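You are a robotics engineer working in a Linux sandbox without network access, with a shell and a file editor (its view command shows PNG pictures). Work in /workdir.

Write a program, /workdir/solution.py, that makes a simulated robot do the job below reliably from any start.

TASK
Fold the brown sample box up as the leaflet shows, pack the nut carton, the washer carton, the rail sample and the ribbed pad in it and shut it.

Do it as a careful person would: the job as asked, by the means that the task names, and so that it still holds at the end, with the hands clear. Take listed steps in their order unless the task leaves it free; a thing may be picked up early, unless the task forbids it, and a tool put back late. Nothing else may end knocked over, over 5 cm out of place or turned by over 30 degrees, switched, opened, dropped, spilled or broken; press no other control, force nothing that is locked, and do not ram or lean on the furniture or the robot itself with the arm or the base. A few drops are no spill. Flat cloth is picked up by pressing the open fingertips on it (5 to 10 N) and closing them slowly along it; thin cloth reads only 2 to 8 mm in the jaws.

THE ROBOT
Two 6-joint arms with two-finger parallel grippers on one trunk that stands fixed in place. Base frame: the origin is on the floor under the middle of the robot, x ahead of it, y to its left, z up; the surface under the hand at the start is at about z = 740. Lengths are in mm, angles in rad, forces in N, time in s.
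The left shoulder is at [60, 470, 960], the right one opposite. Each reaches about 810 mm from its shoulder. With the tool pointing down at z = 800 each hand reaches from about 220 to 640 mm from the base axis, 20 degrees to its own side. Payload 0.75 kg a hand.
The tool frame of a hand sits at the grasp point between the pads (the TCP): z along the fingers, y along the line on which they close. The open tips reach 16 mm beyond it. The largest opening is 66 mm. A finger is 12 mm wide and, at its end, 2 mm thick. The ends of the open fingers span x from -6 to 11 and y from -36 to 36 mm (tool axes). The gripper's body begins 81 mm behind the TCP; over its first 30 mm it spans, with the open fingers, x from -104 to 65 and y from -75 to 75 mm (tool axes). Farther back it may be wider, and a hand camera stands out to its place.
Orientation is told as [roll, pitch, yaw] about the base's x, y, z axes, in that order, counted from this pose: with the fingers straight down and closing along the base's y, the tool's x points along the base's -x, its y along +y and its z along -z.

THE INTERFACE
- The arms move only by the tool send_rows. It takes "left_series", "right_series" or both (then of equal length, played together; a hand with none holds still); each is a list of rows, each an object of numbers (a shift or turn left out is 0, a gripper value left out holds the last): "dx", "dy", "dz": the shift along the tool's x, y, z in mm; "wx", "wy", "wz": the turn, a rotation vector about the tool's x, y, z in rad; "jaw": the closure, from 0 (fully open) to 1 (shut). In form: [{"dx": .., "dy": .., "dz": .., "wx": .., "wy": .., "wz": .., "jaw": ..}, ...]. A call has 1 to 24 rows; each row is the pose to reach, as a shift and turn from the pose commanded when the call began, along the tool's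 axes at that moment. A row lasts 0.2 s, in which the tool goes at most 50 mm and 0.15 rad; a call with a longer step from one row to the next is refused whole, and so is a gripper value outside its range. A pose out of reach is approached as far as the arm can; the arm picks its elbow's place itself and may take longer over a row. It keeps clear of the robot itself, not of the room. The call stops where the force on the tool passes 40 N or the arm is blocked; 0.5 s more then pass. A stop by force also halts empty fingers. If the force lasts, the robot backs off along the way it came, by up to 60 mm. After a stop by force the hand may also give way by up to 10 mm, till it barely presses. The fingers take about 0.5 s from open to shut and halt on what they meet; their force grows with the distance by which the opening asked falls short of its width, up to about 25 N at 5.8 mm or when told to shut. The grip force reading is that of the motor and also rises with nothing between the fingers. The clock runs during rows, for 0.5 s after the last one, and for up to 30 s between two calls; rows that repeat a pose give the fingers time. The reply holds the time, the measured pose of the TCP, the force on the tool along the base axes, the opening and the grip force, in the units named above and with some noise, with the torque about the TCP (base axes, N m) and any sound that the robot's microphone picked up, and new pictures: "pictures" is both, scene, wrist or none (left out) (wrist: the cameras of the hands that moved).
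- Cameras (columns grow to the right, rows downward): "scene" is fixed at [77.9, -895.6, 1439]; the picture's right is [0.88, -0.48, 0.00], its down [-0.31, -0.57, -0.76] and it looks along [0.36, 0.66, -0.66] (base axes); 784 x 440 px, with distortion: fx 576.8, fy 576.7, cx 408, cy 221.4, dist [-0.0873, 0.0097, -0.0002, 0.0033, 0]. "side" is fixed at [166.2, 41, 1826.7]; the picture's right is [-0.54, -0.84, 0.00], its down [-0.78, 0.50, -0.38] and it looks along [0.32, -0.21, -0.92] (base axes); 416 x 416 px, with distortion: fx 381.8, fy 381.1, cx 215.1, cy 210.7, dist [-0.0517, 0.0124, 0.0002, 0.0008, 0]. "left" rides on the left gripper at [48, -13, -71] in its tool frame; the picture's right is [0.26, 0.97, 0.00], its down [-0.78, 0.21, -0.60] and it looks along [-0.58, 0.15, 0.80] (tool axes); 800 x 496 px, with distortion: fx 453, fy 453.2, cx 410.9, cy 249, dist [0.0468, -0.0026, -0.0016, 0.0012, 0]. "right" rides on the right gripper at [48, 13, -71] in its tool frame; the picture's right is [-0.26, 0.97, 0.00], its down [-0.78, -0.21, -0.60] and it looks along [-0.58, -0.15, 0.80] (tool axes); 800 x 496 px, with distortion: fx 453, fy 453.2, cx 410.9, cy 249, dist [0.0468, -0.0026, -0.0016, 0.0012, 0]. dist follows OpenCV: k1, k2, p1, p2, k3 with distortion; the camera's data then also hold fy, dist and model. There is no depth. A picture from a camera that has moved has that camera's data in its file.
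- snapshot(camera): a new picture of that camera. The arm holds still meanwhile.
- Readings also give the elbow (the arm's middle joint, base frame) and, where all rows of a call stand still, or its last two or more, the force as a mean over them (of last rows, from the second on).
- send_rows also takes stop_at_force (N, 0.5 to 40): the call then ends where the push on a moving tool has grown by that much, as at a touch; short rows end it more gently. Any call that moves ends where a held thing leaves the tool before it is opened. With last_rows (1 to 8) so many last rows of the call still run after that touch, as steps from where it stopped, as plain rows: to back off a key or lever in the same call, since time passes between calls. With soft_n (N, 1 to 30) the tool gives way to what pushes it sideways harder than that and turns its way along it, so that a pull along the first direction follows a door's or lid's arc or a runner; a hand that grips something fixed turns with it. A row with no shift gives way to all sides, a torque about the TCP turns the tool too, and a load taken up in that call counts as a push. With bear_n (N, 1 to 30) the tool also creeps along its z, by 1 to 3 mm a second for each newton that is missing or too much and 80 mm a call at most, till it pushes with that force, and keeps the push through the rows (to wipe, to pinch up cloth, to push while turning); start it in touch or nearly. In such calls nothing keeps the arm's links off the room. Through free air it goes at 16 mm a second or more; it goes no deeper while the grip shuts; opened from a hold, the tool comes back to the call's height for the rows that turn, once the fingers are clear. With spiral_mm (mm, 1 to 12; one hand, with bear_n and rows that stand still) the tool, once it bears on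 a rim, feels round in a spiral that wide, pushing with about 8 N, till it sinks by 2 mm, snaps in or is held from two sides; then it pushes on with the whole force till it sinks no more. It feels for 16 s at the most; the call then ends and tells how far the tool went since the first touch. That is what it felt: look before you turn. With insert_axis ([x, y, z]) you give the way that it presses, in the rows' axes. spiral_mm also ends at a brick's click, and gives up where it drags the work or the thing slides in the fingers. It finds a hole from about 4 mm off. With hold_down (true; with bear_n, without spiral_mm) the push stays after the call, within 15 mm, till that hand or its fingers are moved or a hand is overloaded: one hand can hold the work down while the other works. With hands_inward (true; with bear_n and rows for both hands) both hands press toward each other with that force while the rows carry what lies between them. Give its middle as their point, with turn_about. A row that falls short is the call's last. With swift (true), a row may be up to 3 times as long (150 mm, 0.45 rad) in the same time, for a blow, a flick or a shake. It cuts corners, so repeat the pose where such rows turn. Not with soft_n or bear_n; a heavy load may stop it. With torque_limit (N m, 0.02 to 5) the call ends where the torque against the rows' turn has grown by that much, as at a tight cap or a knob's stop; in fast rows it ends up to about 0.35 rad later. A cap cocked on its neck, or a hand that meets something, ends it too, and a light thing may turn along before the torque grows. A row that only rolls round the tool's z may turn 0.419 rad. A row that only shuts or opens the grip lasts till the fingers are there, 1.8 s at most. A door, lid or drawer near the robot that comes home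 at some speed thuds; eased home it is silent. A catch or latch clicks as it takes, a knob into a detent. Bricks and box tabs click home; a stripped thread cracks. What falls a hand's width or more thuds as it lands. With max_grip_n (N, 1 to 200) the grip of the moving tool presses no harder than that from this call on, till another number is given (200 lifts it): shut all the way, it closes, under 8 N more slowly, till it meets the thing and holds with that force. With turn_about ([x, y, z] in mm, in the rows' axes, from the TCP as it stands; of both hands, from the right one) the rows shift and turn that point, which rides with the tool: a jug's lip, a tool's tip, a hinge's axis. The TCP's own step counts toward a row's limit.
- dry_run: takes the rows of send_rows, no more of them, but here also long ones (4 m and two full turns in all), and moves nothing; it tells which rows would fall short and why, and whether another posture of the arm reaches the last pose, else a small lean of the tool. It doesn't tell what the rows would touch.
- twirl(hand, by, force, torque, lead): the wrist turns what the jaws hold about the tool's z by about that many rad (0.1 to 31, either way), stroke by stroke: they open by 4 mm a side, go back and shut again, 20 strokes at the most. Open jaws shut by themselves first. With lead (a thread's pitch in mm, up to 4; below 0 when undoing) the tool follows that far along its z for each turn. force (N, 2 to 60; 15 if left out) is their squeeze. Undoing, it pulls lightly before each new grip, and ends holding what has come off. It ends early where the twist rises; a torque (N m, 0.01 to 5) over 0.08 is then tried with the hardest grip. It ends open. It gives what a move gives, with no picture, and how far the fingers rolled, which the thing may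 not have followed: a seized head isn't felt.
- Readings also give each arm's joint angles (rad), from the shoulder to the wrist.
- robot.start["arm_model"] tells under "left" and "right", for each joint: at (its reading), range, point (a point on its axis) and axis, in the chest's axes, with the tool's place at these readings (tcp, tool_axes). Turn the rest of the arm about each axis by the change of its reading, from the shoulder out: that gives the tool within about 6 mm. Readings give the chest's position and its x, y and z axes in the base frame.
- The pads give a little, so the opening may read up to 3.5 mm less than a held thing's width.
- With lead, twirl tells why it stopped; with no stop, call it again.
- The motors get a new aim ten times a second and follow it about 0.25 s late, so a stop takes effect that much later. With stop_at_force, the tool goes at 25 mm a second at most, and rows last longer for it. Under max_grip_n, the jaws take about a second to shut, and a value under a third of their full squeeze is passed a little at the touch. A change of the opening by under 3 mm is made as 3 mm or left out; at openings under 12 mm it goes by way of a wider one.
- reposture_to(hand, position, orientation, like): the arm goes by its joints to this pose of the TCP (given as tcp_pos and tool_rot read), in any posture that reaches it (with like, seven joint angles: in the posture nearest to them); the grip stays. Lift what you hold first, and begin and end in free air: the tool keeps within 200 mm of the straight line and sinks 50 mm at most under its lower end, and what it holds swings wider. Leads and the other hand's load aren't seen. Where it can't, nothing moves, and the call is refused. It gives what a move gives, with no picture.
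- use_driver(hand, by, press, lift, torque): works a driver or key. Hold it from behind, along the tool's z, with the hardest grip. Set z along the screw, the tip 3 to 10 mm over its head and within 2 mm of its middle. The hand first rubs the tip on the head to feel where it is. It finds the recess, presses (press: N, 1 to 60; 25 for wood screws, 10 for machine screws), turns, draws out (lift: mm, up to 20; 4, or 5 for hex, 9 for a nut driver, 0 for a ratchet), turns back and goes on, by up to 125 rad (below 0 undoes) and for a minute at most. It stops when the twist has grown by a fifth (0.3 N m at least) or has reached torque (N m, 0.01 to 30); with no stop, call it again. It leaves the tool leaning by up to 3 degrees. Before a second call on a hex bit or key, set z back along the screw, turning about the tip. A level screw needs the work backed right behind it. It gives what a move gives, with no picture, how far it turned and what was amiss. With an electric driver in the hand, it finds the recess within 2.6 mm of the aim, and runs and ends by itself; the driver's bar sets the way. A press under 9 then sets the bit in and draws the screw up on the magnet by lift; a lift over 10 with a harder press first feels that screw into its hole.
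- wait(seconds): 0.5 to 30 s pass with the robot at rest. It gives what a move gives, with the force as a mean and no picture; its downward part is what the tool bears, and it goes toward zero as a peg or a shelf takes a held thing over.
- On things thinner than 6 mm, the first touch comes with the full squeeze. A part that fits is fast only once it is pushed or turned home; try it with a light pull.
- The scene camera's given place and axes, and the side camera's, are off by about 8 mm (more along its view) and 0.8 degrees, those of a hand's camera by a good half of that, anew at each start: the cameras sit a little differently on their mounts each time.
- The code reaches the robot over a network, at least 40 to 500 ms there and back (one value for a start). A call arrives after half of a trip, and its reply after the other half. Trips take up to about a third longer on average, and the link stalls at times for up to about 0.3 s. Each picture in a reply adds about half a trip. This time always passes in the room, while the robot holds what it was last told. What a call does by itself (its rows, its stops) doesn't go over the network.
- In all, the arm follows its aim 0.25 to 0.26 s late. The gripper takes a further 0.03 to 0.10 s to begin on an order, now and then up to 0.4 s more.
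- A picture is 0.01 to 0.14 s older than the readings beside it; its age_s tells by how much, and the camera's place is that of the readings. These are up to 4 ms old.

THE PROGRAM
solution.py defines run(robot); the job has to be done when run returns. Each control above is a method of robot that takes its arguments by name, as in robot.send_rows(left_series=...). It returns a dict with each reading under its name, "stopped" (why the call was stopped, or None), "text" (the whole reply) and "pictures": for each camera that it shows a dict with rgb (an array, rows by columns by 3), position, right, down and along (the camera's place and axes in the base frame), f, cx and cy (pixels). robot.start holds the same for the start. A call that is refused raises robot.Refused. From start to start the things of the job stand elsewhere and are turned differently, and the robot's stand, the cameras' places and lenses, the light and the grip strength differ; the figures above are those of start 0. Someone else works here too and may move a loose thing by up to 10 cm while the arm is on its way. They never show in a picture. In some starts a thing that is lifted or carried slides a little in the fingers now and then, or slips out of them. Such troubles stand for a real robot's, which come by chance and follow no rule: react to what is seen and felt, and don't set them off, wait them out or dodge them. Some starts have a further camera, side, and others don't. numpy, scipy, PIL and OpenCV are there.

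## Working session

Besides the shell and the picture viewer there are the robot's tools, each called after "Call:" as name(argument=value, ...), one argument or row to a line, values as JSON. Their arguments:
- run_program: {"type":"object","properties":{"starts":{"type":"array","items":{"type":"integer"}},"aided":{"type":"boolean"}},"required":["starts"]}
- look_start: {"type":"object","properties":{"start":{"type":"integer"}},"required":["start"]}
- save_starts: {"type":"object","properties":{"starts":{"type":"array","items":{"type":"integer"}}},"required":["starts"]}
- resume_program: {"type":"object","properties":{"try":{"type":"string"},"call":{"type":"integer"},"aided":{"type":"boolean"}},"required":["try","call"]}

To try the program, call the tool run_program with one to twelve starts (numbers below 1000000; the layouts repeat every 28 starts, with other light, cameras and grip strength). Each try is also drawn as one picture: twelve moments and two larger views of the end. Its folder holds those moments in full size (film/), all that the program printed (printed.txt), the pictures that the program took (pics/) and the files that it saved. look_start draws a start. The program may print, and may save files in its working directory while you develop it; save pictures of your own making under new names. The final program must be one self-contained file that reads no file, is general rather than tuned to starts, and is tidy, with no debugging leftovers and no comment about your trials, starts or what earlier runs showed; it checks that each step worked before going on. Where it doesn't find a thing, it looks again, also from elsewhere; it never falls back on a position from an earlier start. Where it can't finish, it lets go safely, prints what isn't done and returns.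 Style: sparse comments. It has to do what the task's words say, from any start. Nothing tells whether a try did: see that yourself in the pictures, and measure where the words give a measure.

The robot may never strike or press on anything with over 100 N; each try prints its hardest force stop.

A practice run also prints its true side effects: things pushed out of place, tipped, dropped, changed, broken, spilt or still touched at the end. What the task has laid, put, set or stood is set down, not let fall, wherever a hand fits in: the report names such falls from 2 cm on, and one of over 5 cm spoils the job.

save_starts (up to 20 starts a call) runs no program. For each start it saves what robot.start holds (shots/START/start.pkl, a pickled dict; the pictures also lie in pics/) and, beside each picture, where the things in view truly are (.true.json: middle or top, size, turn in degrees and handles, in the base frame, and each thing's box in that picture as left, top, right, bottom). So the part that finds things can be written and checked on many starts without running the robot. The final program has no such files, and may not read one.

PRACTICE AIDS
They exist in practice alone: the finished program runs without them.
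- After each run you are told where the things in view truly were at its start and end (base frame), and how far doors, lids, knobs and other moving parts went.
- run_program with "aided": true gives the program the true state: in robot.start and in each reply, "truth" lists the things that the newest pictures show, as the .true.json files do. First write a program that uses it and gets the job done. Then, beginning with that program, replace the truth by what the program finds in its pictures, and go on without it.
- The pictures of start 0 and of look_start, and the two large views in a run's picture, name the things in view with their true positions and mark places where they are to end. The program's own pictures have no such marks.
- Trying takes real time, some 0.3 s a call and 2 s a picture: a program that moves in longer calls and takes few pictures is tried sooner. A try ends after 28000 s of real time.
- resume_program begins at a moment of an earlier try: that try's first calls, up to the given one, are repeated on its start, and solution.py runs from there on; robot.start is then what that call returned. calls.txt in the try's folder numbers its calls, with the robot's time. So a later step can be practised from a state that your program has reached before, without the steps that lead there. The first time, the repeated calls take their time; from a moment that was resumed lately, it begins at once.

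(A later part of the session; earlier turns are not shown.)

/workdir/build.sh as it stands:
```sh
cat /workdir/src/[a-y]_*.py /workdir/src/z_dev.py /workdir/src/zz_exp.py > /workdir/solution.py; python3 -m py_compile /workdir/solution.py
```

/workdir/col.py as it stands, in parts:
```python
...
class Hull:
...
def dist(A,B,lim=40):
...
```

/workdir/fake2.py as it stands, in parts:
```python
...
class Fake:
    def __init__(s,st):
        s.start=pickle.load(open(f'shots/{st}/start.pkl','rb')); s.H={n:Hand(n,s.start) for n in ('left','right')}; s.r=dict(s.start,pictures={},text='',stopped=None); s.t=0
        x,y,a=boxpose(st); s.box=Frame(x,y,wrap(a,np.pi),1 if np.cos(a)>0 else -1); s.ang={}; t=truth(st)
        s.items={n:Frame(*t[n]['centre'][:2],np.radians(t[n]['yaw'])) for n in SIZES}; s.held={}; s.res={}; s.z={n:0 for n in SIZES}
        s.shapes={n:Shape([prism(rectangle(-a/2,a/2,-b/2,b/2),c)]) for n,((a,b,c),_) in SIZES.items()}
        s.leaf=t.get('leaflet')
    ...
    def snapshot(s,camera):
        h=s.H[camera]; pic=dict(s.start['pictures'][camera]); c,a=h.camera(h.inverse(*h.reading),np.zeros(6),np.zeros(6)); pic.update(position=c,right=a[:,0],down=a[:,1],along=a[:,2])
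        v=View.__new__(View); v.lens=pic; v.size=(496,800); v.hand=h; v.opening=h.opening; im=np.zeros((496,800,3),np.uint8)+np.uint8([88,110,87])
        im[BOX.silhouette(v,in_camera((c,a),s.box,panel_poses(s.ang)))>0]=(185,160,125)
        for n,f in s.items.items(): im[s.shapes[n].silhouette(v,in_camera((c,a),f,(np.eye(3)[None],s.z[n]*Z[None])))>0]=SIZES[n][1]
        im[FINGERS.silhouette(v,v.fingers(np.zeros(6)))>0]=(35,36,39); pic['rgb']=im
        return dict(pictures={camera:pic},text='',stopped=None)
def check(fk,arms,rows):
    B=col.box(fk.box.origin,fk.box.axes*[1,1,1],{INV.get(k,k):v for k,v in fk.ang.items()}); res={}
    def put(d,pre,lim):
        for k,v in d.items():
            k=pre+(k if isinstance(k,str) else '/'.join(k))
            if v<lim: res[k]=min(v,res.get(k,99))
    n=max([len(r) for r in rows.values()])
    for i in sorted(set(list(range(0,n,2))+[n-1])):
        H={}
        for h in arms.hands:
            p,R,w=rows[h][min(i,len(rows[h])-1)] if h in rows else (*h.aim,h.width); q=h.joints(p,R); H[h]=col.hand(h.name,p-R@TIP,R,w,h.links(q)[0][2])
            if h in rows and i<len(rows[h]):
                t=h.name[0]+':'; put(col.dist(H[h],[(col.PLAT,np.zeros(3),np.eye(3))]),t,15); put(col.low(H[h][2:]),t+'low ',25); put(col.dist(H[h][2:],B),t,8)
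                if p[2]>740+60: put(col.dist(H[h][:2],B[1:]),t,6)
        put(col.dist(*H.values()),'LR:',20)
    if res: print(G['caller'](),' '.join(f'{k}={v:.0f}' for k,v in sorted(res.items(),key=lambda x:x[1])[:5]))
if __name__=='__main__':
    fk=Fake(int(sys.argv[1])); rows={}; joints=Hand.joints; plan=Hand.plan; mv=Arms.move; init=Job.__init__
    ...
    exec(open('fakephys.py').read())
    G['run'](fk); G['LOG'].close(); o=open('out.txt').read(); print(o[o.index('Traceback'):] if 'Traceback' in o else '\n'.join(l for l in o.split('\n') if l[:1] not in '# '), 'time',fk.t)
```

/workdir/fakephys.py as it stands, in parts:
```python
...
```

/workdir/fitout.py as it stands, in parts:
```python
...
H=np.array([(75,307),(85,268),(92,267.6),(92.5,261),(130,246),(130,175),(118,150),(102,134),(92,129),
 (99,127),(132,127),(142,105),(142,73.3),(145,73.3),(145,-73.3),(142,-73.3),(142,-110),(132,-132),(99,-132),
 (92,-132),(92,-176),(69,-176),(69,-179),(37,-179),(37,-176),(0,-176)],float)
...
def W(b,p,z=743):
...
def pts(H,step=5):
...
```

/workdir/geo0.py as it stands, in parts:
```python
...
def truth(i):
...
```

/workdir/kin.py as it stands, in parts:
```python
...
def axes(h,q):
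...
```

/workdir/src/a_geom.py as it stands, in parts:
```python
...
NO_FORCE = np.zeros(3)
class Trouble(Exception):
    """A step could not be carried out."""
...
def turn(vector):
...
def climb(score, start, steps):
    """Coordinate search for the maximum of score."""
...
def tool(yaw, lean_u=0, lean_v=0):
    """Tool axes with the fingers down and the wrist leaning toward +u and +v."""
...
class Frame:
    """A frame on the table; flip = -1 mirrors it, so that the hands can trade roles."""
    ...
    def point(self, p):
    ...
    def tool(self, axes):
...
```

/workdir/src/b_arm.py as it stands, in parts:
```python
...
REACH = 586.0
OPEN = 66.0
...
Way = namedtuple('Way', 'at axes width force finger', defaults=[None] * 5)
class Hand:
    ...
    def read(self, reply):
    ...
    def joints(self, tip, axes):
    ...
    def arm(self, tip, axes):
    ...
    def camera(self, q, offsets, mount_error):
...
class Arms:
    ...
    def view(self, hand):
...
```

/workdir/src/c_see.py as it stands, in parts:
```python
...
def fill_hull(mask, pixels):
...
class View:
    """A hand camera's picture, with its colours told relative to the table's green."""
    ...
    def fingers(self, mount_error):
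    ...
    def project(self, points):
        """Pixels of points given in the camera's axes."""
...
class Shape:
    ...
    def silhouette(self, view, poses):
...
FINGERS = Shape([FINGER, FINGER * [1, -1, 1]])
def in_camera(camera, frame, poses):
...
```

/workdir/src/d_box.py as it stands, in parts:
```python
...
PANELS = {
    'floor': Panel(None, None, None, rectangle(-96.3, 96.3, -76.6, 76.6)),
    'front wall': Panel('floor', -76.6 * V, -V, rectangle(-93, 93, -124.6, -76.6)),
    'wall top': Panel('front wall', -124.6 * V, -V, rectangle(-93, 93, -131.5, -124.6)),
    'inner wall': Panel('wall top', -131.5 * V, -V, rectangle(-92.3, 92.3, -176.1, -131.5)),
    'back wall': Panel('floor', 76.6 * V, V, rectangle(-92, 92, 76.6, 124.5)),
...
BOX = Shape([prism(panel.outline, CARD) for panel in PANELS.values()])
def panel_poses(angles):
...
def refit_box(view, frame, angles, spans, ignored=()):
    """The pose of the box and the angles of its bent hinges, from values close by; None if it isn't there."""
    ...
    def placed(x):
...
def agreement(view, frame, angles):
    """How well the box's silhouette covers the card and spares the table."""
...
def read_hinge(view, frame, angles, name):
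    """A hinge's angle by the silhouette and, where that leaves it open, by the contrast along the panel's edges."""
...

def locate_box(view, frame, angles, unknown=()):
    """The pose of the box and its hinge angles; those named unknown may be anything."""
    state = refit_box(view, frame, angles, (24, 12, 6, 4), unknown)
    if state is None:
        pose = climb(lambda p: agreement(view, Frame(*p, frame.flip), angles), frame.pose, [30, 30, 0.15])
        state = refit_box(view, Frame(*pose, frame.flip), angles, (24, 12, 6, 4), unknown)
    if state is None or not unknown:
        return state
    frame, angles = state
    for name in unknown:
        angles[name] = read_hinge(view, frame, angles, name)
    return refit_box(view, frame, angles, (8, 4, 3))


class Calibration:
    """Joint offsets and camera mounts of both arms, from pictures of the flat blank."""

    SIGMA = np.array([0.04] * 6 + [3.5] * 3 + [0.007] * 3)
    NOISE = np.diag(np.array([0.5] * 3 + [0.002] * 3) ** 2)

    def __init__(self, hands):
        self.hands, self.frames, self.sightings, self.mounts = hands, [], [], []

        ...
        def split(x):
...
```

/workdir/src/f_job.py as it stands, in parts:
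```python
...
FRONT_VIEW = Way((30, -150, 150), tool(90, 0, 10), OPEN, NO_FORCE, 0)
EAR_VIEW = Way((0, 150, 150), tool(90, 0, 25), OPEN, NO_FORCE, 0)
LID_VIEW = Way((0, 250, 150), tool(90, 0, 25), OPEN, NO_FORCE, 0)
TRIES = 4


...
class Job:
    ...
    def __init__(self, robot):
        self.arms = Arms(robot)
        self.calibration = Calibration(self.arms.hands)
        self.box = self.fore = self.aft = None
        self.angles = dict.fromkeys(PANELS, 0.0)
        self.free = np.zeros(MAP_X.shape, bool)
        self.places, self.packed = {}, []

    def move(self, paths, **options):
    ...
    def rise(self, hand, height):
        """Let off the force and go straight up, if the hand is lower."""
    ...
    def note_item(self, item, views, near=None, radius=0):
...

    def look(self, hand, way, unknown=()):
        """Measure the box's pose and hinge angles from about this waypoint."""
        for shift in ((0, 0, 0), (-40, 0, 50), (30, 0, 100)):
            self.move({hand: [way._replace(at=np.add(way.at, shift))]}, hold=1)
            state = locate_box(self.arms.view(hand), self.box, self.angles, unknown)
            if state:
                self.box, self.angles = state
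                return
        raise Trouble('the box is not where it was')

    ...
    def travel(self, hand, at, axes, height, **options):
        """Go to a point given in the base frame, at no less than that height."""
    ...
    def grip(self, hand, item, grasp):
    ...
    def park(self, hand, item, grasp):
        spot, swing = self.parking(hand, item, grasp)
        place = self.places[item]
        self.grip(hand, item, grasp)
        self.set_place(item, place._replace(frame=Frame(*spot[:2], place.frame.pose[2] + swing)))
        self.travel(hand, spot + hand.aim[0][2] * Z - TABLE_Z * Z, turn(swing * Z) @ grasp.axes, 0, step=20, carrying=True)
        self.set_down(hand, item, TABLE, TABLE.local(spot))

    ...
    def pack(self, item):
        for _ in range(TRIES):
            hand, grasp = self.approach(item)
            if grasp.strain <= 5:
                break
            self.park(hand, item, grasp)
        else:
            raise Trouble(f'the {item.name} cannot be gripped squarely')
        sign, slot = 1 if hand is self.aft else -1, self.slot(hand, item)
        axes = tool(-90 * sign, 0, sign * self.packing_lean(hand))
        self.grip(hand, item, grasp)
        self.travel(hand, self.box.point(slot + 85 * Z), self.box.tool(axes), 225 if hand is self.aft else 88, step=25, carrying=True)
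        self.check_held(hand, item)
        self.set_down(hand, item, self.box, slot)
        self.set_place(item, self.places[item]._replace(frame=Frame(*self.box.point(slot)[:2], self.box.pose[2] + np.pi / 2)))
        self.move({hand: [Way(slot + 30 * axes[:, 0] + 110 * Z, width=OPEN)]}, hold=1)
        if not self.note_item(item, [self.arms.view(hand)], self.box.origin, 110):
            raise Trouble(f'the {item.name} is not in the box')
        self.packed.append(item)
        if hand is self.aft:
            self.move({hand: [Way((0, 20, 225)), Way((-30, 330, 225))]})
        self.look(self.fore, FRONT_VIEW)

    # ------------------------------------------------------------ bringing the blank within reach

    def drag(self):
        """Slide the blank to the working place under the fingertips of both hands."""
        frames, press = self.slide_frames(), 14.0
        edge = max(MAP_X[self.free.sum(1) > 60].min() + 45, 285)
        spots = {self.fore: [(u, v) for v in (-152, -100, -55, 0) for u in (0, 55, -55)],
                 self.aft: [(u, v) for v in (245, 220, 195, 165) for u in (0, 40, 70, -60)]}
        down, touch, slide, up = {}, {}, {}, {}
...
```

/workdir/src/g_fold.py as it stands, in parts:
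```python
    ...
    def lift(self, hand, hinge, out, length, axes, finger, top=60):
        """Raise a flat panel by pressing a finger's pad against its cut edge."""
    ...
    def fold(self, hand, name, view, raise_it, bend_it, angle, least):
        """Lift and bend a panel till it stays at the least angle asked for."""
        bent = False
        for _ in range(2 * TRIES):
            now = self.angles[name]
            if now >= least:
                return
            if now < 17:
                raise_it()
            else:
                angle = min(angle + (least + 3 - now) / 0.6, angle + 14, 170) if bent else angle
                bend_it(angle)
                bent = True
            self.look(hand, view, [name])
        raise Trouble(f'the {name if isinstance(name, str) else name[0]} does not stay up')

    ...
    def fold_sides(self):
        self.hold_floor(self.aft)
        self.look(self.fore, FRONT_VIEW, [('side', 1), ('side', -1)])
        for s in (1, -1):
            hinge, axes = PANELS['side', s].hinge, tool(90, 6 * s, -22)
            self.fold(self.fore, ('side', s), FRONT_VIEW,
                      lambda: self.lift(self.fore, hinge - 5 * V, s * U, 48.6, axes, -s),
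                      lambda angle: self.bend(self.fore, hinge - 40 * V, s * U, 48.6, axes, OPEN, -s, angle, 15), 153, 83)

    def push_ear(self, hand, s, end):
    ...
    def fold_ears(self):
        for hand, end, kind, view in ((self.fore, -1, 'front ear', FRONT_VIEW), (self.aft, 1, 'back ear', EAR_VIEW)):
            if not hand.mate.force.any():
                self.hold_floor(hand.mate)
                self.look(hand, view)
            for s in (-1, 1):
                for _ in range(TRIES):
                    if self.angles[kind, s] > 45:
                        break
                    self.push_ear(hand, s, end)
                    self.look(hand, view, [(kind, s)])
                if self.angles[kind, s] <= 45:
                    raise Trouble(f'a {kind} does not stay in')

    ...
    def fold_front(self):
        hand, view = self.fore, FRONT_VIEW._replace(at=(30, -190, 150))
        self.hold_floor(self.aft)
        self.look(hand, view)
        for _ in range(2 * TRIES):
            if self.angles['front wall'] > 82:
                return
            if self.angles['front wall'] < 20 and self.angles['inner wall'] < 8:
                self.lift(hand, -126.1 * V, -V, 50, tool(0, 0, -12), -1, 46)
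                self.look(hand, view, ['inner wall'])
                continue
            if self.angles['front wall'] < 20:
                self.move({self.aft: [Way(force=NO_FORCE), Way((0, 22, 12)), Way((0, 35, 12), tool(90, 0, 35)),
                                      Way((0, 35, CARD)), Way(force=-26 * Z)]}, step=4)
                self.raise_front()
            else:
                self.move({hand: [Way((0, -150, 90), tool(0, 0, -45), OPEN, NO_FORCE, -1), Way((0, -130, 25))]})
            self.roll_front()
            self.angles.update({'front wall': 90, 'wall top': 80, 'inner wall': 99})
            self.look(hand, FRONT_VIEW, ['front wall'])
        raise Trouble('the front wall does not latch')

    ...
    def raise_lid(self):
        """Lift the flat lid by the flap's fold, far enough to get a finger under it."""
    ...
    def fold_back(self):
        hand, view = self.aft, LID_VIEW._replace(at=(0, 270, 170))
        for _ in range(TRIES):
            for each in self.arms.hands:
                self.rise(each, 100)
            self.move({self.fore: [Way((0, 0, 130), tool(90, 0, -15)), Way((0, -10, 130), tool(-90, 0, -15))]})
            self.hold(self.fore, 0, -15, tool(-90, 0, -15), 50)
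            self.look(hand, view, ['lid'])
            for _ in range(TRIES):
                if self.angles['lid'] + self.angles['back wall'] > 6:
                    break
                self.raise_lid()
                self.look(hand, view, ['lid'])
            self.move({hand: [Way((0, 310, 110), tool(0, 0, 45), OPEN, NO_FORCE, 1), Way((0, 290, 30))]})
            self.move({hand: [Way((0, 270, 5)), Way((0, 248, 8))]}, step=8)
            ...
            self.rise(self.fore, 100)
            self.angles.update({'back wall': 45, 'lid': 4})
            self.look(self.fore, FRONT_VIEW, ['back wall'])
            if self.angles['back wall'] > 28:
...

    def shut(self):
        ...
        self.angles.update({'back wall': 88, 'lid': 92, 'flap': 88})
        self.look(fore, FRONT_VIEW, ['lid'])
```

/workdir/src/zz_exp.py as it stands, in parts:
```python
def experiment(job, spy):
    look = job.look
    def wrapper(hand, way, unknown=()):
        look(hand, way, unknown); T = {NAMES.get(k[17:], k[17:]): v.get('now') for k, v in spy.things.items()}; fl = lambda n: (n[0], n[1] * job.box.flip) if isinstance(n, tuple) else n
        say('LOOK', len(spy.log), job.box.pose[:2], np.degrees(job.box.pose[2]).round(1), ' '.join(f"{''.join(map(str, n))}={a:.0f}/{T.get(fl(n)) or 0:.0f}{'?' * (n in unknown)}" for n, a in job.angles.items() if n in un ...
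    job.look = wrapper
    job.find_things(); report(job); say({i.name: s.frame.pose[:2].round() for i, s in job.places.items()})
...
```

```bash
cd /workdir; grep -E "LOOK|CAL|STEP" out.txt | cut -c1-200; cat col.py | head -60
```

```text
CAL box [ 459.  -121.7] 16.3 1 sightings 10 mounts 12
CAL box [400.1 -45.4] -8.0 1 sightings 20 mounts 12
STEP fold_sides
LOOK 74 [400.3 -45.1] -8.0 side1=0/0? side-1=0/0?
LOOK 82 [400.2 -45.1] -7.9 side1=28/0?
LOOK 89 [400.3 -45.2] -8.0 side1=91/0?
LOOK 97 [400.3 -45.1] -7.9 side-1=28/0?
LOOK 104 [400.4 -45.2] -8.0 side-1=91/0?
STEP fold_ears
LOOK 113 [400.  -45.4] -7.9 front ear-1=30/0?
LOOK 122 [400.1 -45.3] -7.9 front ear-1=30/0?
LOOK 131 [400.  -45.4] -7.9 front ear-1=27/0?
LOOK 140 [400.  -45.3] -7.9 front ear-1=27/0?
    for step in (job.fold_sides, job.fold_ears, job.fold_front, job.crease_lid, job.fold_back): say('STEP', step.__name__); step()
import numpy as np, cv2, itertools
from scipy.spatial import ConvexHull
from scipy.spatial.transform import Rotation as Rot
def rv(w): return Rot.from_rotvec(w).as_matrix()
class Hull:
    def __init__(s,name,V,sp=5):
        s.name=name; s.V=V=np.array(V,float); h=ConvexHull(V); E=np.unique(h.equations.round(6),axis=0); s.E=E
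        on=np.abs(V@E[:,:3].T+E[:,3])<1e-3; s.faces=[]; pts=[]
        for k in range(len(E)):
            i=np.where(on[:,k])[0]; c=V[i].mean(0); a=V[i[0]]-c; b=np.cross(E[k,:3],a); i=i[np.argsort(np.arctan2((V[i]-c)@b,(V[i]-c)@a))]; s.faces.append(i)
            for m,n in zip(i,np.roll(i,1)):
                if m<n: pts.append(np.linspace(V[m],V[n],int(np.linalg.norm(V[m]-V[n])/sp)+2))
        s.P=np.vstack(pts); s.c=V.mean(0); s.r=np.linalg.norm(V-s.c,axis=1).max()
def bx(x,y,z): return list(itertools.product(x,y,z))
def finger(sg): return Hull('finger'+'+-'[sg<0],[(x,sg*y,z) for z,xs,ys in((16,(-1.6,6.8),(0,.3)),(15,(-2,8.4),(.1,2.2)),(-20,(-15,15),(3.5,18)),(-40,(-21,20),(5,25)),(-68,(-27,26),(6,26))) for x in xs for y in ys],3)
FING={1:finger(1),-1:finger(-1)}
BODY=[Hull('rail',bx((-34,24),(-75,75),(-110,-68))),Hull('mount',bx((-112,-60),(-23,23),(-138,-88))),Hull('bracket',bx((-60,-30),(-18,18),(-130,-92))),Hull('wrist',bx((-35,35),(-30,30),(-230,-110)))]
STALK={s:Hull('stalk',bx((24,65),(13*s-10,13*s+10),(-100,-68))) for s in (1,-1)}
FORE=Hull('fore',bx((-32,32),(-32,32),(-20,320)),10)
PLAT=Hull('platform',bx((-200,180),(-700,700),(600,833)),15)
def hand(h,p,R,w,elbow=None):
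    o=[(FING[s],p+R[:,1]*s*w/2,R) for s in (1,-1)]+[(b,p,R) for b in BODY+[STALK[1 if h=='right' else -1]]]
    if elbow is not None:
        z=(p-200*R[:,2]-elbow); z/=np.linalg.norm(z); y=np.cross([0,0,1],z); y/=np.linalg.norm(y); o.append((FORE,elbow,np.c_[np.cross(y,z),y,z]))
    return o
def rect(u0,u1,v0,v1): return [(u0,v0),(u1,v0),(u1,v1),(u0,v1)]
PAN={'floor':(None,None,None,rect(-96.3,96.3,-76.6,76.6)),
 'front wall':('floor',(0,-76.6),(-1,0),rect(-93,93,-124.6,-76.6)),'wall top':('front wall',(0,-124.6),(-1,0),rect(-93,93,-131.5,-124.6)),'inner wall':('wall top',(0,-131.5),(-1,0),rect(-92,92,-176.1,-131.5)),
 'back wall':('floor',(0,76.6),(1,0),rect(-92,92,76.6,124.5)),'lid':('back wall',(0,124.5),(1,0),rect(-92,92,124.5,267.6)),'lid flap':('lid',(0,267.6),(1,0),[(-86.9,267.6),(86.9,267.6),(75.2,306.9),(-75.2,306.9)])}
for n,s in (('right',1),('left',-1)):
    m=lambda P:[(s*u,v) for u,v in P]
    PAN[n+' side']=('floor',(96.3*s,0),(0,-s),m(rect(96.3,144.9,-73.3,73.3)))
    PAN[n+' front ear']=(n+' side',(0,-73.3),(-1,0),m([(99.5,-73.3),(143,-73.3),(143,-111.8),(133,-131.8),(99.5,-131.8)]))
    PAN[n+' back ear']=(n+' side',(0,73.3),(1,0),m([(99.4,73.3),(142.4,73.3),(142.4,108.7),(132.4,128.6),(99.4,128.6)]))
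    PAN[n+' lid wing']=('lid',(92*s,0),(0,-s),m([(91.9,130.5),(104.6,135),(117.4,148.2),(131.6,174.1),(131.6,245.2),(92.4,260.6)]))
PH={n:Hull(n,[(u,v,z) for u,v in P[3] for z in (0,3)]) for n,P in PAN.items()}
def box(bp,bR,ang):
    T={}
    for n,(par,o,ax,_) in PAN.items():
        if par is None: T[n]=(bp,bR); continue
        p,R=T[par]; o=np.array([*o,1.4]); Q=rv(np.radians(ang.get(n,0))*np.array([*ax,0.])); T[n]=(p+R@(o-Q@o),R@Q)
    return [(PH[n],*T[n]) for n in PAN]
def d1(a,b):
    P=(a[0].P@a[2].T+a[1]-b[1])@b[2]; return (P@b[0].E[:,:3].T+b[0].E[:,3]).max(1).min()
def dist(A,B,lim=40):
    o={}
    for a in A:
        for b in B:
            if np.linalg.norm(a[1]+a[2]@a[0].c-b[1]-b[2]@b[0].c)-a[0].r-b[0].r<lim:
                d=min(d1(a,b),d1(b,a))
                if d<lim: o[a[0].name,b[0].name]=d
    return o
def low(A): return {a[0].name:(a[0].V@a[2][2]+a[1][2]).min()-740 for a in A}
def draw(groups,c,az,el,sc=1.3,size=(460,400)):
    a,e=np.radians([az,el]); d=-np.array([np.cos(e)*np.cos(a),np.cos(e)*np.sin(a),np.sin(e)]); r=np.array([-np.sin(a),np.cos(a),0]); dn=np.cross(d,r)
    im=np.full((size[1],size[0],3),255,np.uint8); zb=np.full(im.shape[:2],1e9); Y,X=np.mgrid[:size[1],:size[0]]
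    for G,col in groups:
        for H,p,R in G:
            V=H.V@R.T+p-c; U=np.c_[V@r*sc+size[0]/2,V@dn*sc+size[1]/2]
            for E,f in zip(H.E,H.faces):
```

```bash
cd /workdir; python3 - <<'E'
s=open('fake2.py').read()
old="        im[BOX.silhouette(v,in_camera((c,a),s.box,panel_poses(s.ang)))>0]=(185,160,125)\n"
new='''        P=in_camera((c,a),s.box,panel_poses(s.ang)); pts=BOX.placed(P)[0]; px=v.project(pts); W=panel_poses(s.ang)
        for k in sorted(range(len(PANELS)),key=lambda k:-(norm(pts[BOX.part==k].mean(0))+1000*(k==0))):
            m=np.zeros(v.size,np.uint8); sel=(BOX.part==k)&(pts[:,2]>10)
            if sel.any(): fill_hull(m,px[sel]); im[m>0]=np.array((185,160,125))*(0.75+0.25*abs(W[0][k][2,2])+0.1*abs(W[0][k][0,2]))
'''
assert old in s
open('fake2.py','w').write(s.replace(old,new))
E
time python3 fake2.py 29 c 2>&1 | cut -c1-200 | tail -70
```

```text
lift:1138 LR:stalk/finger+=16
lift:1135 r:rail/platform=10
lift:1136 r:rail/platform=11
lift:1137 r:rail/platform=14
lift:1139 r:rail/platform=13
rise:837 r:rail/platform=13
bend:1148 r:rail/platform=8
bend:1149 r:rail/platform=5
Traceback (most recent call last):
  File "solution.py", line 1420, in run
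    try: experiment(job, spy)
         ~~~~~~~~~~^^^^^^^^^^
  File "solution.py", line 1431, in experiment
    for step in (job.fold_sides, job.fold_ears, job.fold_front, job.crease_lid, job.fold_back): say('STEP', step.__name__); step()
                                                                                                                            ~~~~^^
  File "solution.py", line 1218, in fold_ears
    raise Trouble(f'a {kind} does not stay in')
x.Trouble: a front ear does not stay in

 time 313.9
real	0m11.186s
user	0m11.269s
sys	0m0.123s
```

```bash
cd /workdir; grep -E "LOOK" out.txt | tail -4 | cut -c1-200; cat > dbg1.py <<'E'
import sys; sys.argv=['x','29']
s=open('fake2.py').read().replace("    G['run'](fk)","""    rh=G['read_hinge']
    def rh2(view,frame,angles,name):
        if name[0]=='front ear':
            c=np.arange(0,112,6.); sc=np.array([agreement(view,frame,{**angles,name:a}) for a in c]); print(name,fk.ang,sc-sc.max()); cv2.imwrite('v/m.png',view.rgb[...,::-1].astype(np.uint8)); raise SystemExit
        return rh(view,frame,angles,name)
    G['read_hinge']=rh2
    G['run'](fk)""")
exec(s)
E
python3 dbg1.py
```

```text
LOOK 113 [400.1 -45.3] -7.9 front ear-1=30/0?
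LOOK 122 [400.1 -45.3] -7.9 front ear-1=30/0?
LOOK 131 [400.1 -45.3] -7.9 front ear-1=30/0?
LOOK 140 [400.  -45.3] -7.9 front ear-1=30/0?
('front ear', -1) {('side', 1): 91, ('side', -1): 91, ('front ear', -1): 72} [-4620 -3540 -2240 -1145  -347   -21     0     0     0     0     0     0     0     0     0     0     0     0     0]
```

View /workdir/v/m.png

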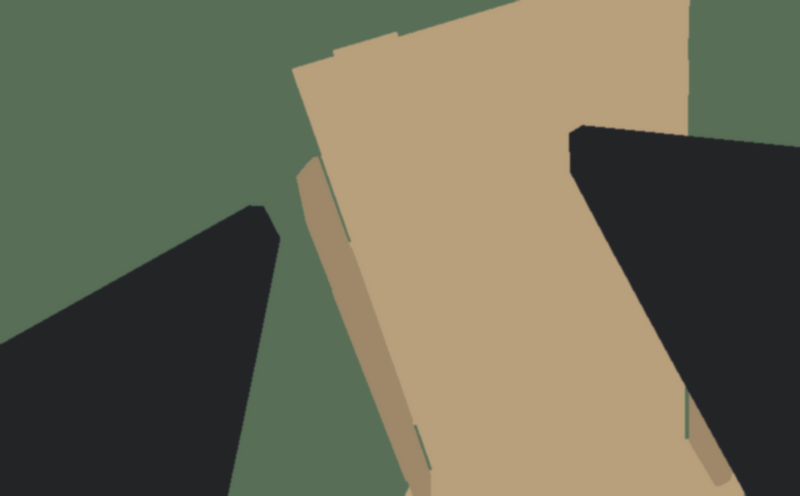

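```bash
cd /workdir; cat > vis.py <<'E'
import sys; sys.argv=['x','29']
exec(open('fake2.py').read().split("if __name__")[0])
fk=Fake(29); box=Frame(402,-45,np.radians(-8),1)
def vis(hn,at,leans,ang,names):
    h=fk.H[hn]; axes=box.tool(tool(*leans)); p=box.point(at)
    if norm(h.arm(p,axes))>REACH: return None
    q=h.joints(p,axes)
    if q[4]<0.25: return None
    v=View.__new__(View); v.lens=fk.start['pictures'][hn]; v.size=(496,800); v.hand=h; v.opening=66; v.q=q
    key=hn
    if key not in F: F[key]=cv2.dilate(FINGERS.silhouette(v,v.fingers(np.zeros(6))),np.ones((15,15)))
    out=[]
    for a in ang:
        pts=BOX.placed(in_camera(v.camera(),box,panel_poses(a)))[0]; px=v.project(pts).round().astype(int); ok=(px>8).all(1)&(px<[792,488]).all(1); ok[ok]=F[key][px[ok,1],px[ok,0]]==0
        out.append([ok[BOX.part==list(PANELS).index(n)].mean() for n in names])
    return np.min(out,0)
F={}
import itertools
def best(hn,kind,vs,lv,extra):
    for ss in ((1,),(-1,),(1,-1)):
        R=[]
        for u,v,z,l,yaw in itertools.product((-60,-30,0,30,60),vs,(130,160,190,220),lv,(90,)):
            A=[{('side',1):90,('side',-1):90,**{(kind,s):a for s in ss}} for a in (0,70)]
            r=vis(hn,(u,v,z),(yaw,0,l),A,[(kind,s) for s in ss]+extra)
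            if r is not None: R.append((r[:len(ss)].min()+0.3*r[len(ss):].mean()-z/2000,(u,v,z),l,r.round(2).tolist()))
        print(hn,kind,ss,*[x[1:] for x in sorted(R,reverse=True)[:3]],sep='\n    ')
if __name__=='__main__':
    best('right','front ear',(-150,-120,-90,-60,-30),(-10,0,10,20),['floor','inner wall'])
    best('left','back ear',(90,120,150,180,210),(15,25,35),['floor','back wall'])
E
python3 vis.py
```

```text
right
    front ear
    (1,)
    ((0, -150, 220), 20, [1.0, 0.91, 0.94])
    ((0, -120, 220), 20, [1.0, 0.85, 0.94])
    ((30, -150, 160), 20, [1.0, 0.68, 0.91])
right
    front ear
    (-1,)
    ((-60, -150, 130), 10, [1.0, 0.79, 1.0])
    ((-60, -150, 160), 10, [1.0, 0.82, 1.0])
    ((-60, -120, 160), 20, [1.0, 0.79, 1.0])
right
    front ear
    (1, -1)
    ((-60, -150, 220), 0, [0.95, 1.0, 0.9, 0.63])
    ((-60, -90, 130), 20, [0.91, 1.0, 0.73, 0.63])
    ((-30, -150, 220), 0, [0.9, 1.0, 1.0, 0.56])
left
    back ear
    (1,)
    ((60, 120, 130), 35, [1.0, 0.49, 0.81])
    ((60, 90, 130), 25, [1.0, 0.49, 0.8])
    ((60, 90, 130), 15, [1.0, 0.42, 0.83])
left
    back ear
    (-1,)
    ((60, 150, 130), 35, [1.0, 0.4, 0.91])
    ((60, 180, 160), 35, [1.0, 0.35, 0.99])
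    ((60, 180, 190), 35, [1.0, 0.4, 1.0])
left
    back ear
    (1, -1)
    ((60, 180, 220), 35, [1.0, 1.0, 0.44, 1.0])
    ((60, 150, 220), 25, [0.87, 1.0, 0.39, 1.0])
    ((30, 180, 220), 35, [0.86, 1.0, 0.42, 1.0])
```

```bash
cd /workdir; python3 - <<'E'
s=open('src/f_job.py').read()
s=s.replace("EAR_VIEW = Way((0, 150, 150), tool(90, 0, 25), OPEN, NO_FORCE, 0)\n","FRONT_EAR_VIEW = Way((-60, -150, 200), tool(90, 0, 3), OPEN, NO_FORCE, 0)\nBACK_EAR_VIEW = Way((60, 170, 200), tool(90, 0, 33), OPEN, NO_FORCE, 0)\n")
open('src/f_job.py','w').write(s)
s=open('src/g_fold.py').read()
s=s.replace("((self.fore, -1, 'front ear', FRONT_VIEW), (self.aft, 1, 'back ear', EAR_VIEW))","((self.fore, -1, 'front ear', FRONT_EAR_VIEW),\n                                      (self.aft, 1, 'back ear', BACK_EAR_VIEW))")
open('src/g_fold.py','w').write(s)
E
sh build.sh; time python3 fake2.py 29 c 2>&1 | cut -c1-200 | tail -70
```

```text
lift:1139 LR:stalk/finger+=16
lift:1136 r:rail/platform=10
lift:1137 r:rail/platform=11
lift:1138 r:rail/platform=14
lift:1140 r:rail/platform=13
rise:838 r:rail/platform=13
bend:1149 r:rail/platform=8
bend:1150 r:rail/platform=5
fold_front:1273 l:low mount=25
raise_front:1226 l:low mount=25
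raise_front:1227 l:low mount=25
raise_front:1229 l:low mount=25
raise_front:1231 l:low mount=25
raise_front:1232 l:low mount=25
raise_front:1233 LR:stalk/finger+=18 l:low mount=25
raise_front:1237 LR:stalk/finger+=17 l:low mount=25
roll_front:1243 r:finger-/front wall=3 r:finger-/wall top=6 l:low mount=25
roll_front:1247 r:finger-/front wall=3 r:finger-/wall top=6 l:low mount=25
roll_front:1247 l:low mount=25
roll_front:1247 l:low mount=25
roll_front:1247 l:low mount=25
roll_front:1248 LR:stalk/rail=18 l:low mount=25
roll_front:1250 LR:stalk/rail=19 l:low mount=25
roll_front:1256 l:low mount=25
roll_front:1257 l:low mount=25
roll_front:1256 LR:stalk/rail=16 l:low mount=25
roll_front:1257 LR:stalk/rail=17 l:low mount=25
roll_front:1256 l:low mount=25
roll_front:1257 l:low mount=25
roll_front:1258 l:low mount=25
rise:838 l:low mount=25
look:905 l:low mount=25
rise:838 l:low mount=25
Traceback (most recent call last):
  File "solution.py", line 1422, in run
    try: experiment(job, spy)
         ~~~~~~~~~~^^^^^^^^^^
  File "solution.py", line 1433, in experiment
    for step in (job.fold_sides, job.fold_ears, job.fold_front, job.crease_lid, job.fold_back): say('STEP', step.__name__); step()
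                                                                                                                            ~~~~^^
  File "solution.py", line 1290, in crease_lid
    self.look(hand, LID_VIEW, [('wing', 1), ('wing', -1), 'flap'])
    ~~~~~~~~~^^^^^^^^^^^^^^^^^^^^^^^^^^^^^^^^^^^^^^^^^^^^^^^^^^^^^
  File "solution.py", line 1428, in wrapper
    look(hand, way, unknown); T = {NAMES.get(k[17:], k[17:]): v.get('now') for k, v in spy.things.items()}; fl = lambda n: (n[0], n[1] * job.box.flip) if isinstance(n, tuple) else n
    ~~~~^^^^^^^^^^^^^^^^^^^^
  File "solution.py", line 910, in look
    raise Trouble('the box is not where it was')
x.Trouble: the box is not where it was

 time 443.4999999999999
real	0m12.850s
user	0m12.929s
sys	0m0.144s
```

```bash
cd /workdir; python3 - <<'E'
s=open('src/f_job.py').read()
s=s.replace("""    def look(self, hand, way, unknown=()):
        \"\"\"Measure the box's pose and hinge angles from about this waypoint.\"\"\"""","""    def look(self, hand, way):
        \"\"\"Measure the box's pose and hinge angles from about this waypoint.\"\"\"""")
s=s.replace("""self.box, self.angles, unknown)
            if state:
                self.box, self.angles = state
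""","""self.box, self.angles, self.unsure)
            if state:
                (self.box, self.angles), self.unsure = state, []
""")
s=s.replace("        self.angles = dict.fromkeys(PANELS, 0.0)\n","        self.angles, self.unsure = dict.fromkeys(PANELS, 0.0), []\n")
open('src/f_job.py','w').write(s)
s=open('src/g_fold.py').read()
s=s.replace("""            if now < 17:
                raise_it()""","""            self.unsure = [name]
            if now < 17:
                raise_it()""")
s=s.replace("self.look(hand, view, [name])","self.look(hand, view)")
s=s.replace("FRONT_VIEW, [('side', 1), ('side', -1)])","FRONT_VIEW)")
s=s.replace("""                    self.push_ear(hand, s, end)
                    self.look(hand, view, [(kind, s)])""","""                    self.unsure = [(kind, s)]
                    self.push_ear(hand, s, end)
                    self.look(hand, view)""")
s=s.replace("""                self.lift(hand, -126.1 * V, -V, 50, tool(0, 0, -12), -1, 46)
                self.look(hand, view, ['inner wall'])
                continue
""","""                self.unsure = ['inner wall']
                self.lift(hand, -126.1 * V, -V, 50, tool(0, 0, -12), -1, 46)
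                self.look(hand, view)
                continue
            self.unsure = ['front wall']
""")
s=s.replace("self.look(hand, FRONT_VIEW, ['front wall'])","self.look(hand, FRONT_VIEW)")
s=s.replace("LID_VIEW, [('wing', 1), ('wing', -1), 'flap'])","LID_VIEW)")
s=s.replace("""            self.look(hand, view, ['lid'])
            for _ in range(TRIES):""","""            self.look(hand, view)
            for _ in range(TRIES):""")
s=s.replace("""                self.raise_lid()
                self.look(hand, view, ['lid'])""","""                self.unsure = ['lid']
                self.raise_lid()
                self.look(hand, view)
            self.unsure = ['back wall']""")
s=s.replace("self.look(self.fore, FRONT_VIEW, ['back wall'])","self.look(self.fore, FRONT_VIEW)")
s=s.replace("""        self.look(fore, FRONT_VIEW, ['lid'])""","""        self.unsure = ['lid']
        self.look(fore, FRONT_VIEW)""")
open('src/g_fold.py','w').write(s)
s=open('src/zz_exp.py').read()
s=s.replace("""    def wrapper(hand, way, unknown=()):
        look(hand, way, unknown);""","""    def wrapper(hand, way):
        unknown = job.unsure; look(hand, way);""")
open('src/zz_exp.py','w').write(s)
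E
grep -n "look(" src/*.py | grep "\[" ; sed -i "s/put(col.low(H\[h\]\[2:\]),t+'low ',25)/put(col.low(H[h][2:]),t+'low ',15)/; s/'LR:',20)/'LR:',14)/" fake2.py; sh build.sh; time python3 fake2.py 29 c 2>&1 | cut -c1-200 | tail -n +8 | tail -70
```

```text
src/zz_exp.py:4:        unknown = job.unsure; look(hand, way); T = {NAMES.get(k[17:], k[17:]): v.get('now') for k, v in spy.things.items()}; fl = lambda n: (n[0], n[1] * job.box.flip) if isinstance(n, tuple) else n
roll_front:1245 r:finger-/front wall=3 r:finger-/wall top=5
roll_front:1249 r:finger-/front wall=3 r:finger-/wall top=6
bend:1151 LR:stalk/mount=14
lift:1139 LR:rail/mount=8
lift:1140 LR:rail/mount=13
Traceback (most recent call last):
  File "solution.py", line 1429, in run
    try: experiment(job, spy)
         ~~~~~~~~~~^^^^^^^^^^
  File "solution.py", line 1440, in experiment
    for step in (job.fold_sides, job.fold_ears, job.fold_front, job.crease_lid, job.fold_back): say('STEP', step.__name__); step()
                                                                                                                            ~~~~^^
  File "solution.py", line 1329, in fold_back
    self.look(hand, view)
    ~~~~~~~~~^^^^^^^^^^^^
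  File "solution.py", line 1435, in wrapper
    unknown = job.unsure; look(hand, way); T = {NAMES.get(k[17:], k[17:]): v.get('now') for k, v in spy.things.items()}; fl = lambda n: (n[0], n[1] * job.box.flip) if isinstance(n, tuple) else n
                          ~~~~^^^^^^^^^^^
  File "solution.py", line 910, in look
    raise Trouble('the box is not where it was')
x.Trouble: the box is not where it was

 time 584.9999999999999
real	0m16.262s
user	0m16.381s
sys	0m0.112s
```

```bash
cd /workdir; python3 - <<'E'
s=open('src/d_box.py').read()
i=s.index("def locate_box"); j=s.index("class Calibration")
s=s[:i]+'''def locate_box(view, frame, angles, unsure):
    """The pose of the box and its hinge angles; those named unsure may be anything."""
    spans = 24, 12, 6, 4
    for _ in range(2):
        start, guess = unsure and refit_box(view, frame, angles, spans, unsure) or (frame, angles)
        guess = {**guess, **{name: read_hinge(view, start, guess, name) for name in unsure}}
        state = refit_box(view, start, guess, spans)
        if state:
            return state
        pose = climb(lambda p: agreement(view, Frame(*p, frame.flip), guess), frame.pose, [30, 30, 0.15])
        frame = Frame(*pose, frame.flip)
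    return None


'''+s[j:]
open('src/d_box.py','w').write(s)
E
sh build.sh; time python3 fake2.py 29 c 2>&1 | cut -c1-200 | tail -n +13 | tail -70
```

```text
fold_back:1333 l:finger+/lid flap=-7
fold_back:1334 l:finger+/lid flap=-7
travel:928 LR:mount/mount=-13
set_down:980 LR:mount/mount=-0
set_down:981 l:stalk/lid=6
set_down:982 l:stalk/lid=6
set_down:983 LR:mount/mount=-6
pack:1062 LR:mount/mount=12
Traceback (most recent call last):
  File "solution.py", line 1429, in run
    try: experiment(job, spy)
         ~~~~~~~~~~^^^^^^^^^^
  File "solution.py", line 1441, in experiment
    for item in ITEMS: say('STEP', item.name); job.pack(item)
                                               ~~~~~~~~^^^^^^
  File "solution.py", line 1064, in pack
    raise Trouble(f'the {item.name} is not in the box')
x.Trouble: the nut carton is not in the box

 time 643.7999999999996
real	0m16.909s
user	0m16.984s
sys	0m0.145s
```

```bash
cd /workdir; sed -i "s/pic\['rgb'\]=im$/pic['rgb']=im; cv2.imwrite('v\/m.png',im[...,::-1])/" fake2.py; python3 fake2.py 29 >/dev/null 2>&1; grep -A22 "STEP nut" out.txt | cut -c1-150
```

```text
STEP nut carton
#267 approach:947 t=615.4 l [446. 282. 226.] lag [-0.   0.   0.1] w66.0
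#268 travel:928 t=619.3 l [480. 304. 102.] lag [-0.  0. -0.] w66.0
#270 approach:958 t=621.2 l [511. 312.  45.] lag [-0.  0. -0.] w66.0
#272 grip:967 t=624.1 l [542. 321.   8.] lag [-0.  0. -0.] w66.0
#273 grip:968 t=626.0 l [542. 321.   8.] lag [-0.  0. -0.] w41
#274 grip:970 t=627.5 l [542. 321.  46.] lag [-0.   0.  -0.1] w41
#276 travel:928 t=635.1 l [449. -23.  90.] lag [-0.  0. -0.] w41
#277 set_down:980 t=637.0 l [45. 29. 24.] lag [ 0. -0.  0.] w41
#278 set_down:981 t=638.7 l [45. 29. 12.] lag [-1.1  1.6 -3.3] w41
#279 set_down:982 t=640.2 l [45. 29. 12.] lag [-1.1  1.6 -3.3] w51.0
#280 set_down:983 t=642.5 l [45. 29. 82.] lag [ 0. -0.  0.] w51.0
#281 pack:1062 t=643.8 l [ 45.  57. 105.] lag [ 0.  -0.   0.1] w66.0
Traceback (most recent call last):
  File "solution.py", line 1429, in run
    try: experiment(job, spy)
         ~~~~~~~~~~^^^^^^^^^^
  File "solution.py", line 1441, in experiment
    for item in ITEMS: say('STEP', item.name); job.pack(item)
                                               ~~~~~~~~^^^^^^
  File "solution.py", line 1064, in pack
    raise Trouble(f'the {item.name} is not in the box')
x.Trouble: the nut carton is not in the box
```

View /workdir/v/m.png

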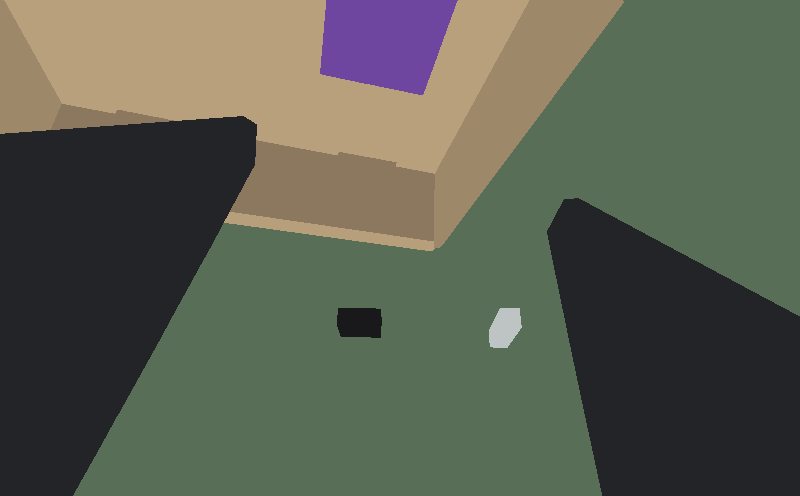

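```bash
cd /workdir; python3 - <<'E'
s=open('src/f_job.py').read()
s=s.replace("""            state = locate_box(self.arms.view(hand), self.box, self.angles, self.unsure)
            if state:
                (self.box, self.angles), self.unsure = state, []
                return
""","""            view = self.arms.view(hand)
            state = locate_box(view, self.box, self.angles, self.unsure)
            if state:
                (self.box, self.angles), self.unsure = state, []
                return view
""")
i=s.index("        self.move({hand: [Way(slot + 30 * axes[:, 0]"); j=s.index("    # ------------------------------------------------------------ bringing")
s=s[:i]+'''        if hand is self.aft:
            self.move({hand: [Way((0, 20, 225)), Way((-30, 330, 225))]})
        view = self.look(self.fore, Way(slot + [0, -55, 130], tool(90, 0, -5), OPEN))
        if not self.note_item(item, [view], self.box.origin, 110):
            raise Trouble(f'the {item.name} is not in the box')
        self.packed.append(item)

'''+s[j:]
s=s.replace("""        self.grip(hand, item, grasp)
        self.travel(hand, self.box.point(slot""","""        if hand is self.aft:
            self.rise(self.fore, 120)
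            self.move({self.fore: [STAND_BACK]})
        self.grip(hand, item, grasp)
        self.travel(hand, self.box.point(slot""")
s=s.replace("TRIES = 4\n","STAND_BACK = Way((0, -260, 170), tool(90), OPEN, NO_FORCE, 0)\nTRIES = 4\n")
open('src/f_job.py','w').write(s)
s=open('fake2.py').read()
s=s.replace("                if p[2]>740+60:","""                if fk.leaf: put(col.dist(H[h],[(LEAF,np.array([*fk.leaf['centre'][:2],740.]),turn(np.radians(fk.leaf['yaw'])*Z))]),t,25)
                if p[2]>740+60:""")
s=s.replace("INV={","LEAF=col.Hull('leaflet',col.bx((-210,210),(-97,97),(0,265)),15)\nINV={")
open('fake2.py','w').write(s)
E
python3 - <<'E'
import os; os.chdir('/workdir')
from geo0 import truth
for st in (5,6,7,27,0): print(st, truth(st).get('leaflet'))
E
sh build.sh; time python3 fake2.py 29 c 2>&1 | cut -c1-200 | tail -n +15 | tail -70
```

```text
5 None
6 None
7 None
27 None
0 None
set_down:983 l:stalk/lid=6
set_down:984 l:stalk/lid=6
Traceback (most recent call last):
  File "solution.py", line 1433, in run
    try: experiment(job, spy)
         ~~~~~~~~~~^^^^^^^^^^
  File "solution.py", line 1445, in experiment
    for item in ITEMS: say('STEP', item.name); job.pack(item)
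                                               ~~~~~~~~^^^^^^
  File "solution.py", line 1070, in pack
    if not self.note_item(item, [view], self.box.origin, 110):
           ~~~~~~~~~~~~~~^^^^^^^^^^^^^^^^^^^^^^^^^^^^^^^^^^^^
  File "solution.py", line 882, in note_item
    sightings = [s for s in (sight_item(view, item, near, radius) for view in views) if s]
                            ^^^^^^^^^^^^^^^^^^^^^^^^^^^^^^^^^^^^^^^^^^^^^^^^^^^^^^^^
  File "solution.py", line 882, in <genexpr>
    sightings = [s for s in (sight_item(view, item, near, radius) for view in views) if s]
                             ~~~~~~~~~~^^^^^^^^^^^^^^^^^^^^^^^^^^
  File "solution.py", line 728, in sight_item
    seed = (item.colour(view) & view.clear).astype(np.uint8)
            ~~~~~~~~~~~^^^^^^
  File "solution.py", line 672, in purple
    return (view.blue > 0.42) & (view.red > 0.15) & (view.light > -1.2)
            ^^^^^^^^^
AttributeError: 'NoneType' object has no attribute 'blue'

 time 651.8999999999997
real	0m18.469s
user	0m18.179s
sys	0m0.222s
```

```bash
cd /workdir; python3 - <<'E'
s=open('src/zz_exp.py').read()
s=s.replace("look(hand, way);","view = look(hand, way);").replace("    job.look = wrapper","        return view\n    job.look = wrapper")
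open('src/zz_exp.py','w').write(s)
E
cat lay.py | head -20; sh build.sh; time python3 fake2.py 29 c 2>&1 | cut -c1-200 | tail -n +17 | tail -70
```

```text
from fitout import *
import sys
H=np.array([[75.2,306.9],[86.9,267.8],[92.2,267.6],[92.4,260.6],[131.6,245.2],[131.6,174.1],[117.4,148.2],[104.6,135.0],[91.9,130.5],[99.4,128.6],[132.4,128.6],[142.4,108.7],[142.4,73.3],[144.9,73.3],[144.9,-73.3],[143,-73.3],[143,-111.8],[133,-131.8],[99.5,-131.8],[93,-132],[92,-176.1],[0,-176.1]])
OUT=np.vstack([H,H[::-1]*[-1,1]])
ims=[]
for i in range(28):
    t=truth(i); b=boxpose(i); row=f'{i:2d} box {b[0]:.0f},{b[1]:.0f},{np.degrees(b[2]):.0f}'
    for n in ('nut carton','washer carton','rail sample','ribbed pad'):
        if n not in t: row+=' | -'; continue
        c=t[n]['centre']; d=np.array(c[:2])-[60,470*np.sign(c[1])]; a=(t[n]['yaw']-np.degrees(np.arctan2(d[1],d[0]))+90)%180-90
        row+=f' | {n[:3]} {c[0]:.0f},{c[1]:.0f} d{np.linalg.norm(d):.0f} a{a:.0f}'
    print(row)
    import os
    c=loadpic(f'shots/{i}/pics/000_side.png' if os.path.exists(f'shots/{i}/pics/000_side.png') else f'shots/{i}/pics/000_scene.png')
    s=.3; im=rect(c,(0,0),-np.pi/2,(-600,600),(100,900),s,740)
    px=lambda P:np.stack([(600-P[...,1])*s,(900-P[...,0])*s],-1).round().astype(np.int32)
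    rev=abs(b[2])>2
    cv2.polylines(im,[px(W(np.array([402,45,np.radians(188)]) if rev else np.array([402,-45,np.radians(-8)]),OUT))],True,(255,255,0))
    for n in ('nut carton','washer carton','rail sample','ribbed pad'):
        if n in t: cv2.circle(im,tuple(map(int,px(np.array(t[n]['centre'])))),10,(0,0,255))
travel:930 l:stalk/lid flap=-8 l:stalk/lid=-7 l:stalk/right lid wing=1
approach:960 l:stalk/lid flap=-9 l:stalk/lid=-9 l:stalk/right lid wing=1
shut:1357 l:mount/lid=-22 l:mount/lid flap=-22 l:finger+/lid flap=-10 l:finger-/lid flap=-10 l:bracket/lid flap=-8
shut:1358 l:mount/lid flap=-5 l:mount/lid=-3 l:wrist/lid flap=2
shut:1359 l:mount/lid=-0 l:wrist/lid flap=2
shut:1362 LR:stalk/rail=14
shut:1366 r:finger-/wall top=0 r:finger-/inner wall=1 r:finger-/lid=2 r:finger-/lid flap=2 r:finger-/front wall=4
shut:1367 r:finger-/wall top=2 r:finger-/inner wall=3 r:finger-/front wall=4 r:finger-/lid flap=5
CAL box [ 459.  -121.7] 16.3 1 sightings 10 mounts 12
{'nut carton': array([544., 321.]), 'washer carton': array([658., 238.]), 'rail sample': array([ 712., -397.]), 'ribbed pad': array([ 450., -404.])}
CAL box [400.1 -45.4] -8.0 1 sightings 20 mounts 12
STEP fold_sides
LOOK 74 [400.3 -45.2] -8.0 
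LOOK 82 [400.2 -45.1] -7.9 side1=28/0?
LOOK 89 [400.3 -45.2] -8.0 side1=91/0?
LOOK 97 [400.3 -45.1] -7.9 side-1=28/0?
LOOK 104 [400.4 -45.2] -8.0 side-1=91/0?
STEP fold_ears
LOOK 113 [399.8 -45.7] -7.9 front ear-1=72/0?
LOOK 122 [399.9 -45.9] -7.9 front ear1=72/0?
LOOK 129 [400.3 -45.8] -8.0 
LOOK 138 [399.8 -45.7] -8.1 back ear-1=72/0?
LOOK 147 [400.2 -45.6] -8.0 back ear1=72/0?
STEP fold_front
LOOK 154 [400.5 -45.3] -8.0 
LOOK 162 [400.3 -45.6] -8.0 inner wall=16/0?
LOOK 190 [399.6 -45.7] -8.1 front wall=102/0?
STEP crease_lid
LOOK 197 [400.1 -45.4] -8.0 
LOOK 205 [400.2 -45.4] -8.0 wing1=30/0?
LOOK 212 [400.3 -45.4] -7.9 wing1=91/0?
LOOK 220 [400.3 -45.4] -8.0 wing-1=29/0?
LOOK 227 [400.4 -45.5] -7.9 wing-1=91/0?
LOOK 235 [400.4 -45.6] -7.9 flap=27/0?
LOOK 241 [400.2 -45.3] -8.0 flap=62/0?
STEP fold_back
LOOK 249 [400.4 -45.3] -8.0 
LOOK 256 [400.3 -45.3] -8.0 lid=12/0?
LOOK 266 [399.9 -45.8] -8.0 back wall=45/0?
STEP nut carton
LOOK 285 [400.2 -45.4] -8.0 
STEP washer carton
LOOK 305 [400.  -45.5] -8.0 
STEP rail sample
LOOK 330 [399.7 -46.7] -8.0 
STEP ribbed pad
LOOK 345 [400.4 -46.4] -7.9 
STEP shut
LOOK 347 [399.9 -45.8] -8.0 
LOOK 370 [399.7 -45.9] -8.0 lid=108/0? time 836.5999999999995
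real	0m20.524s
user	0m20.459s
sys	0m0.195s
```

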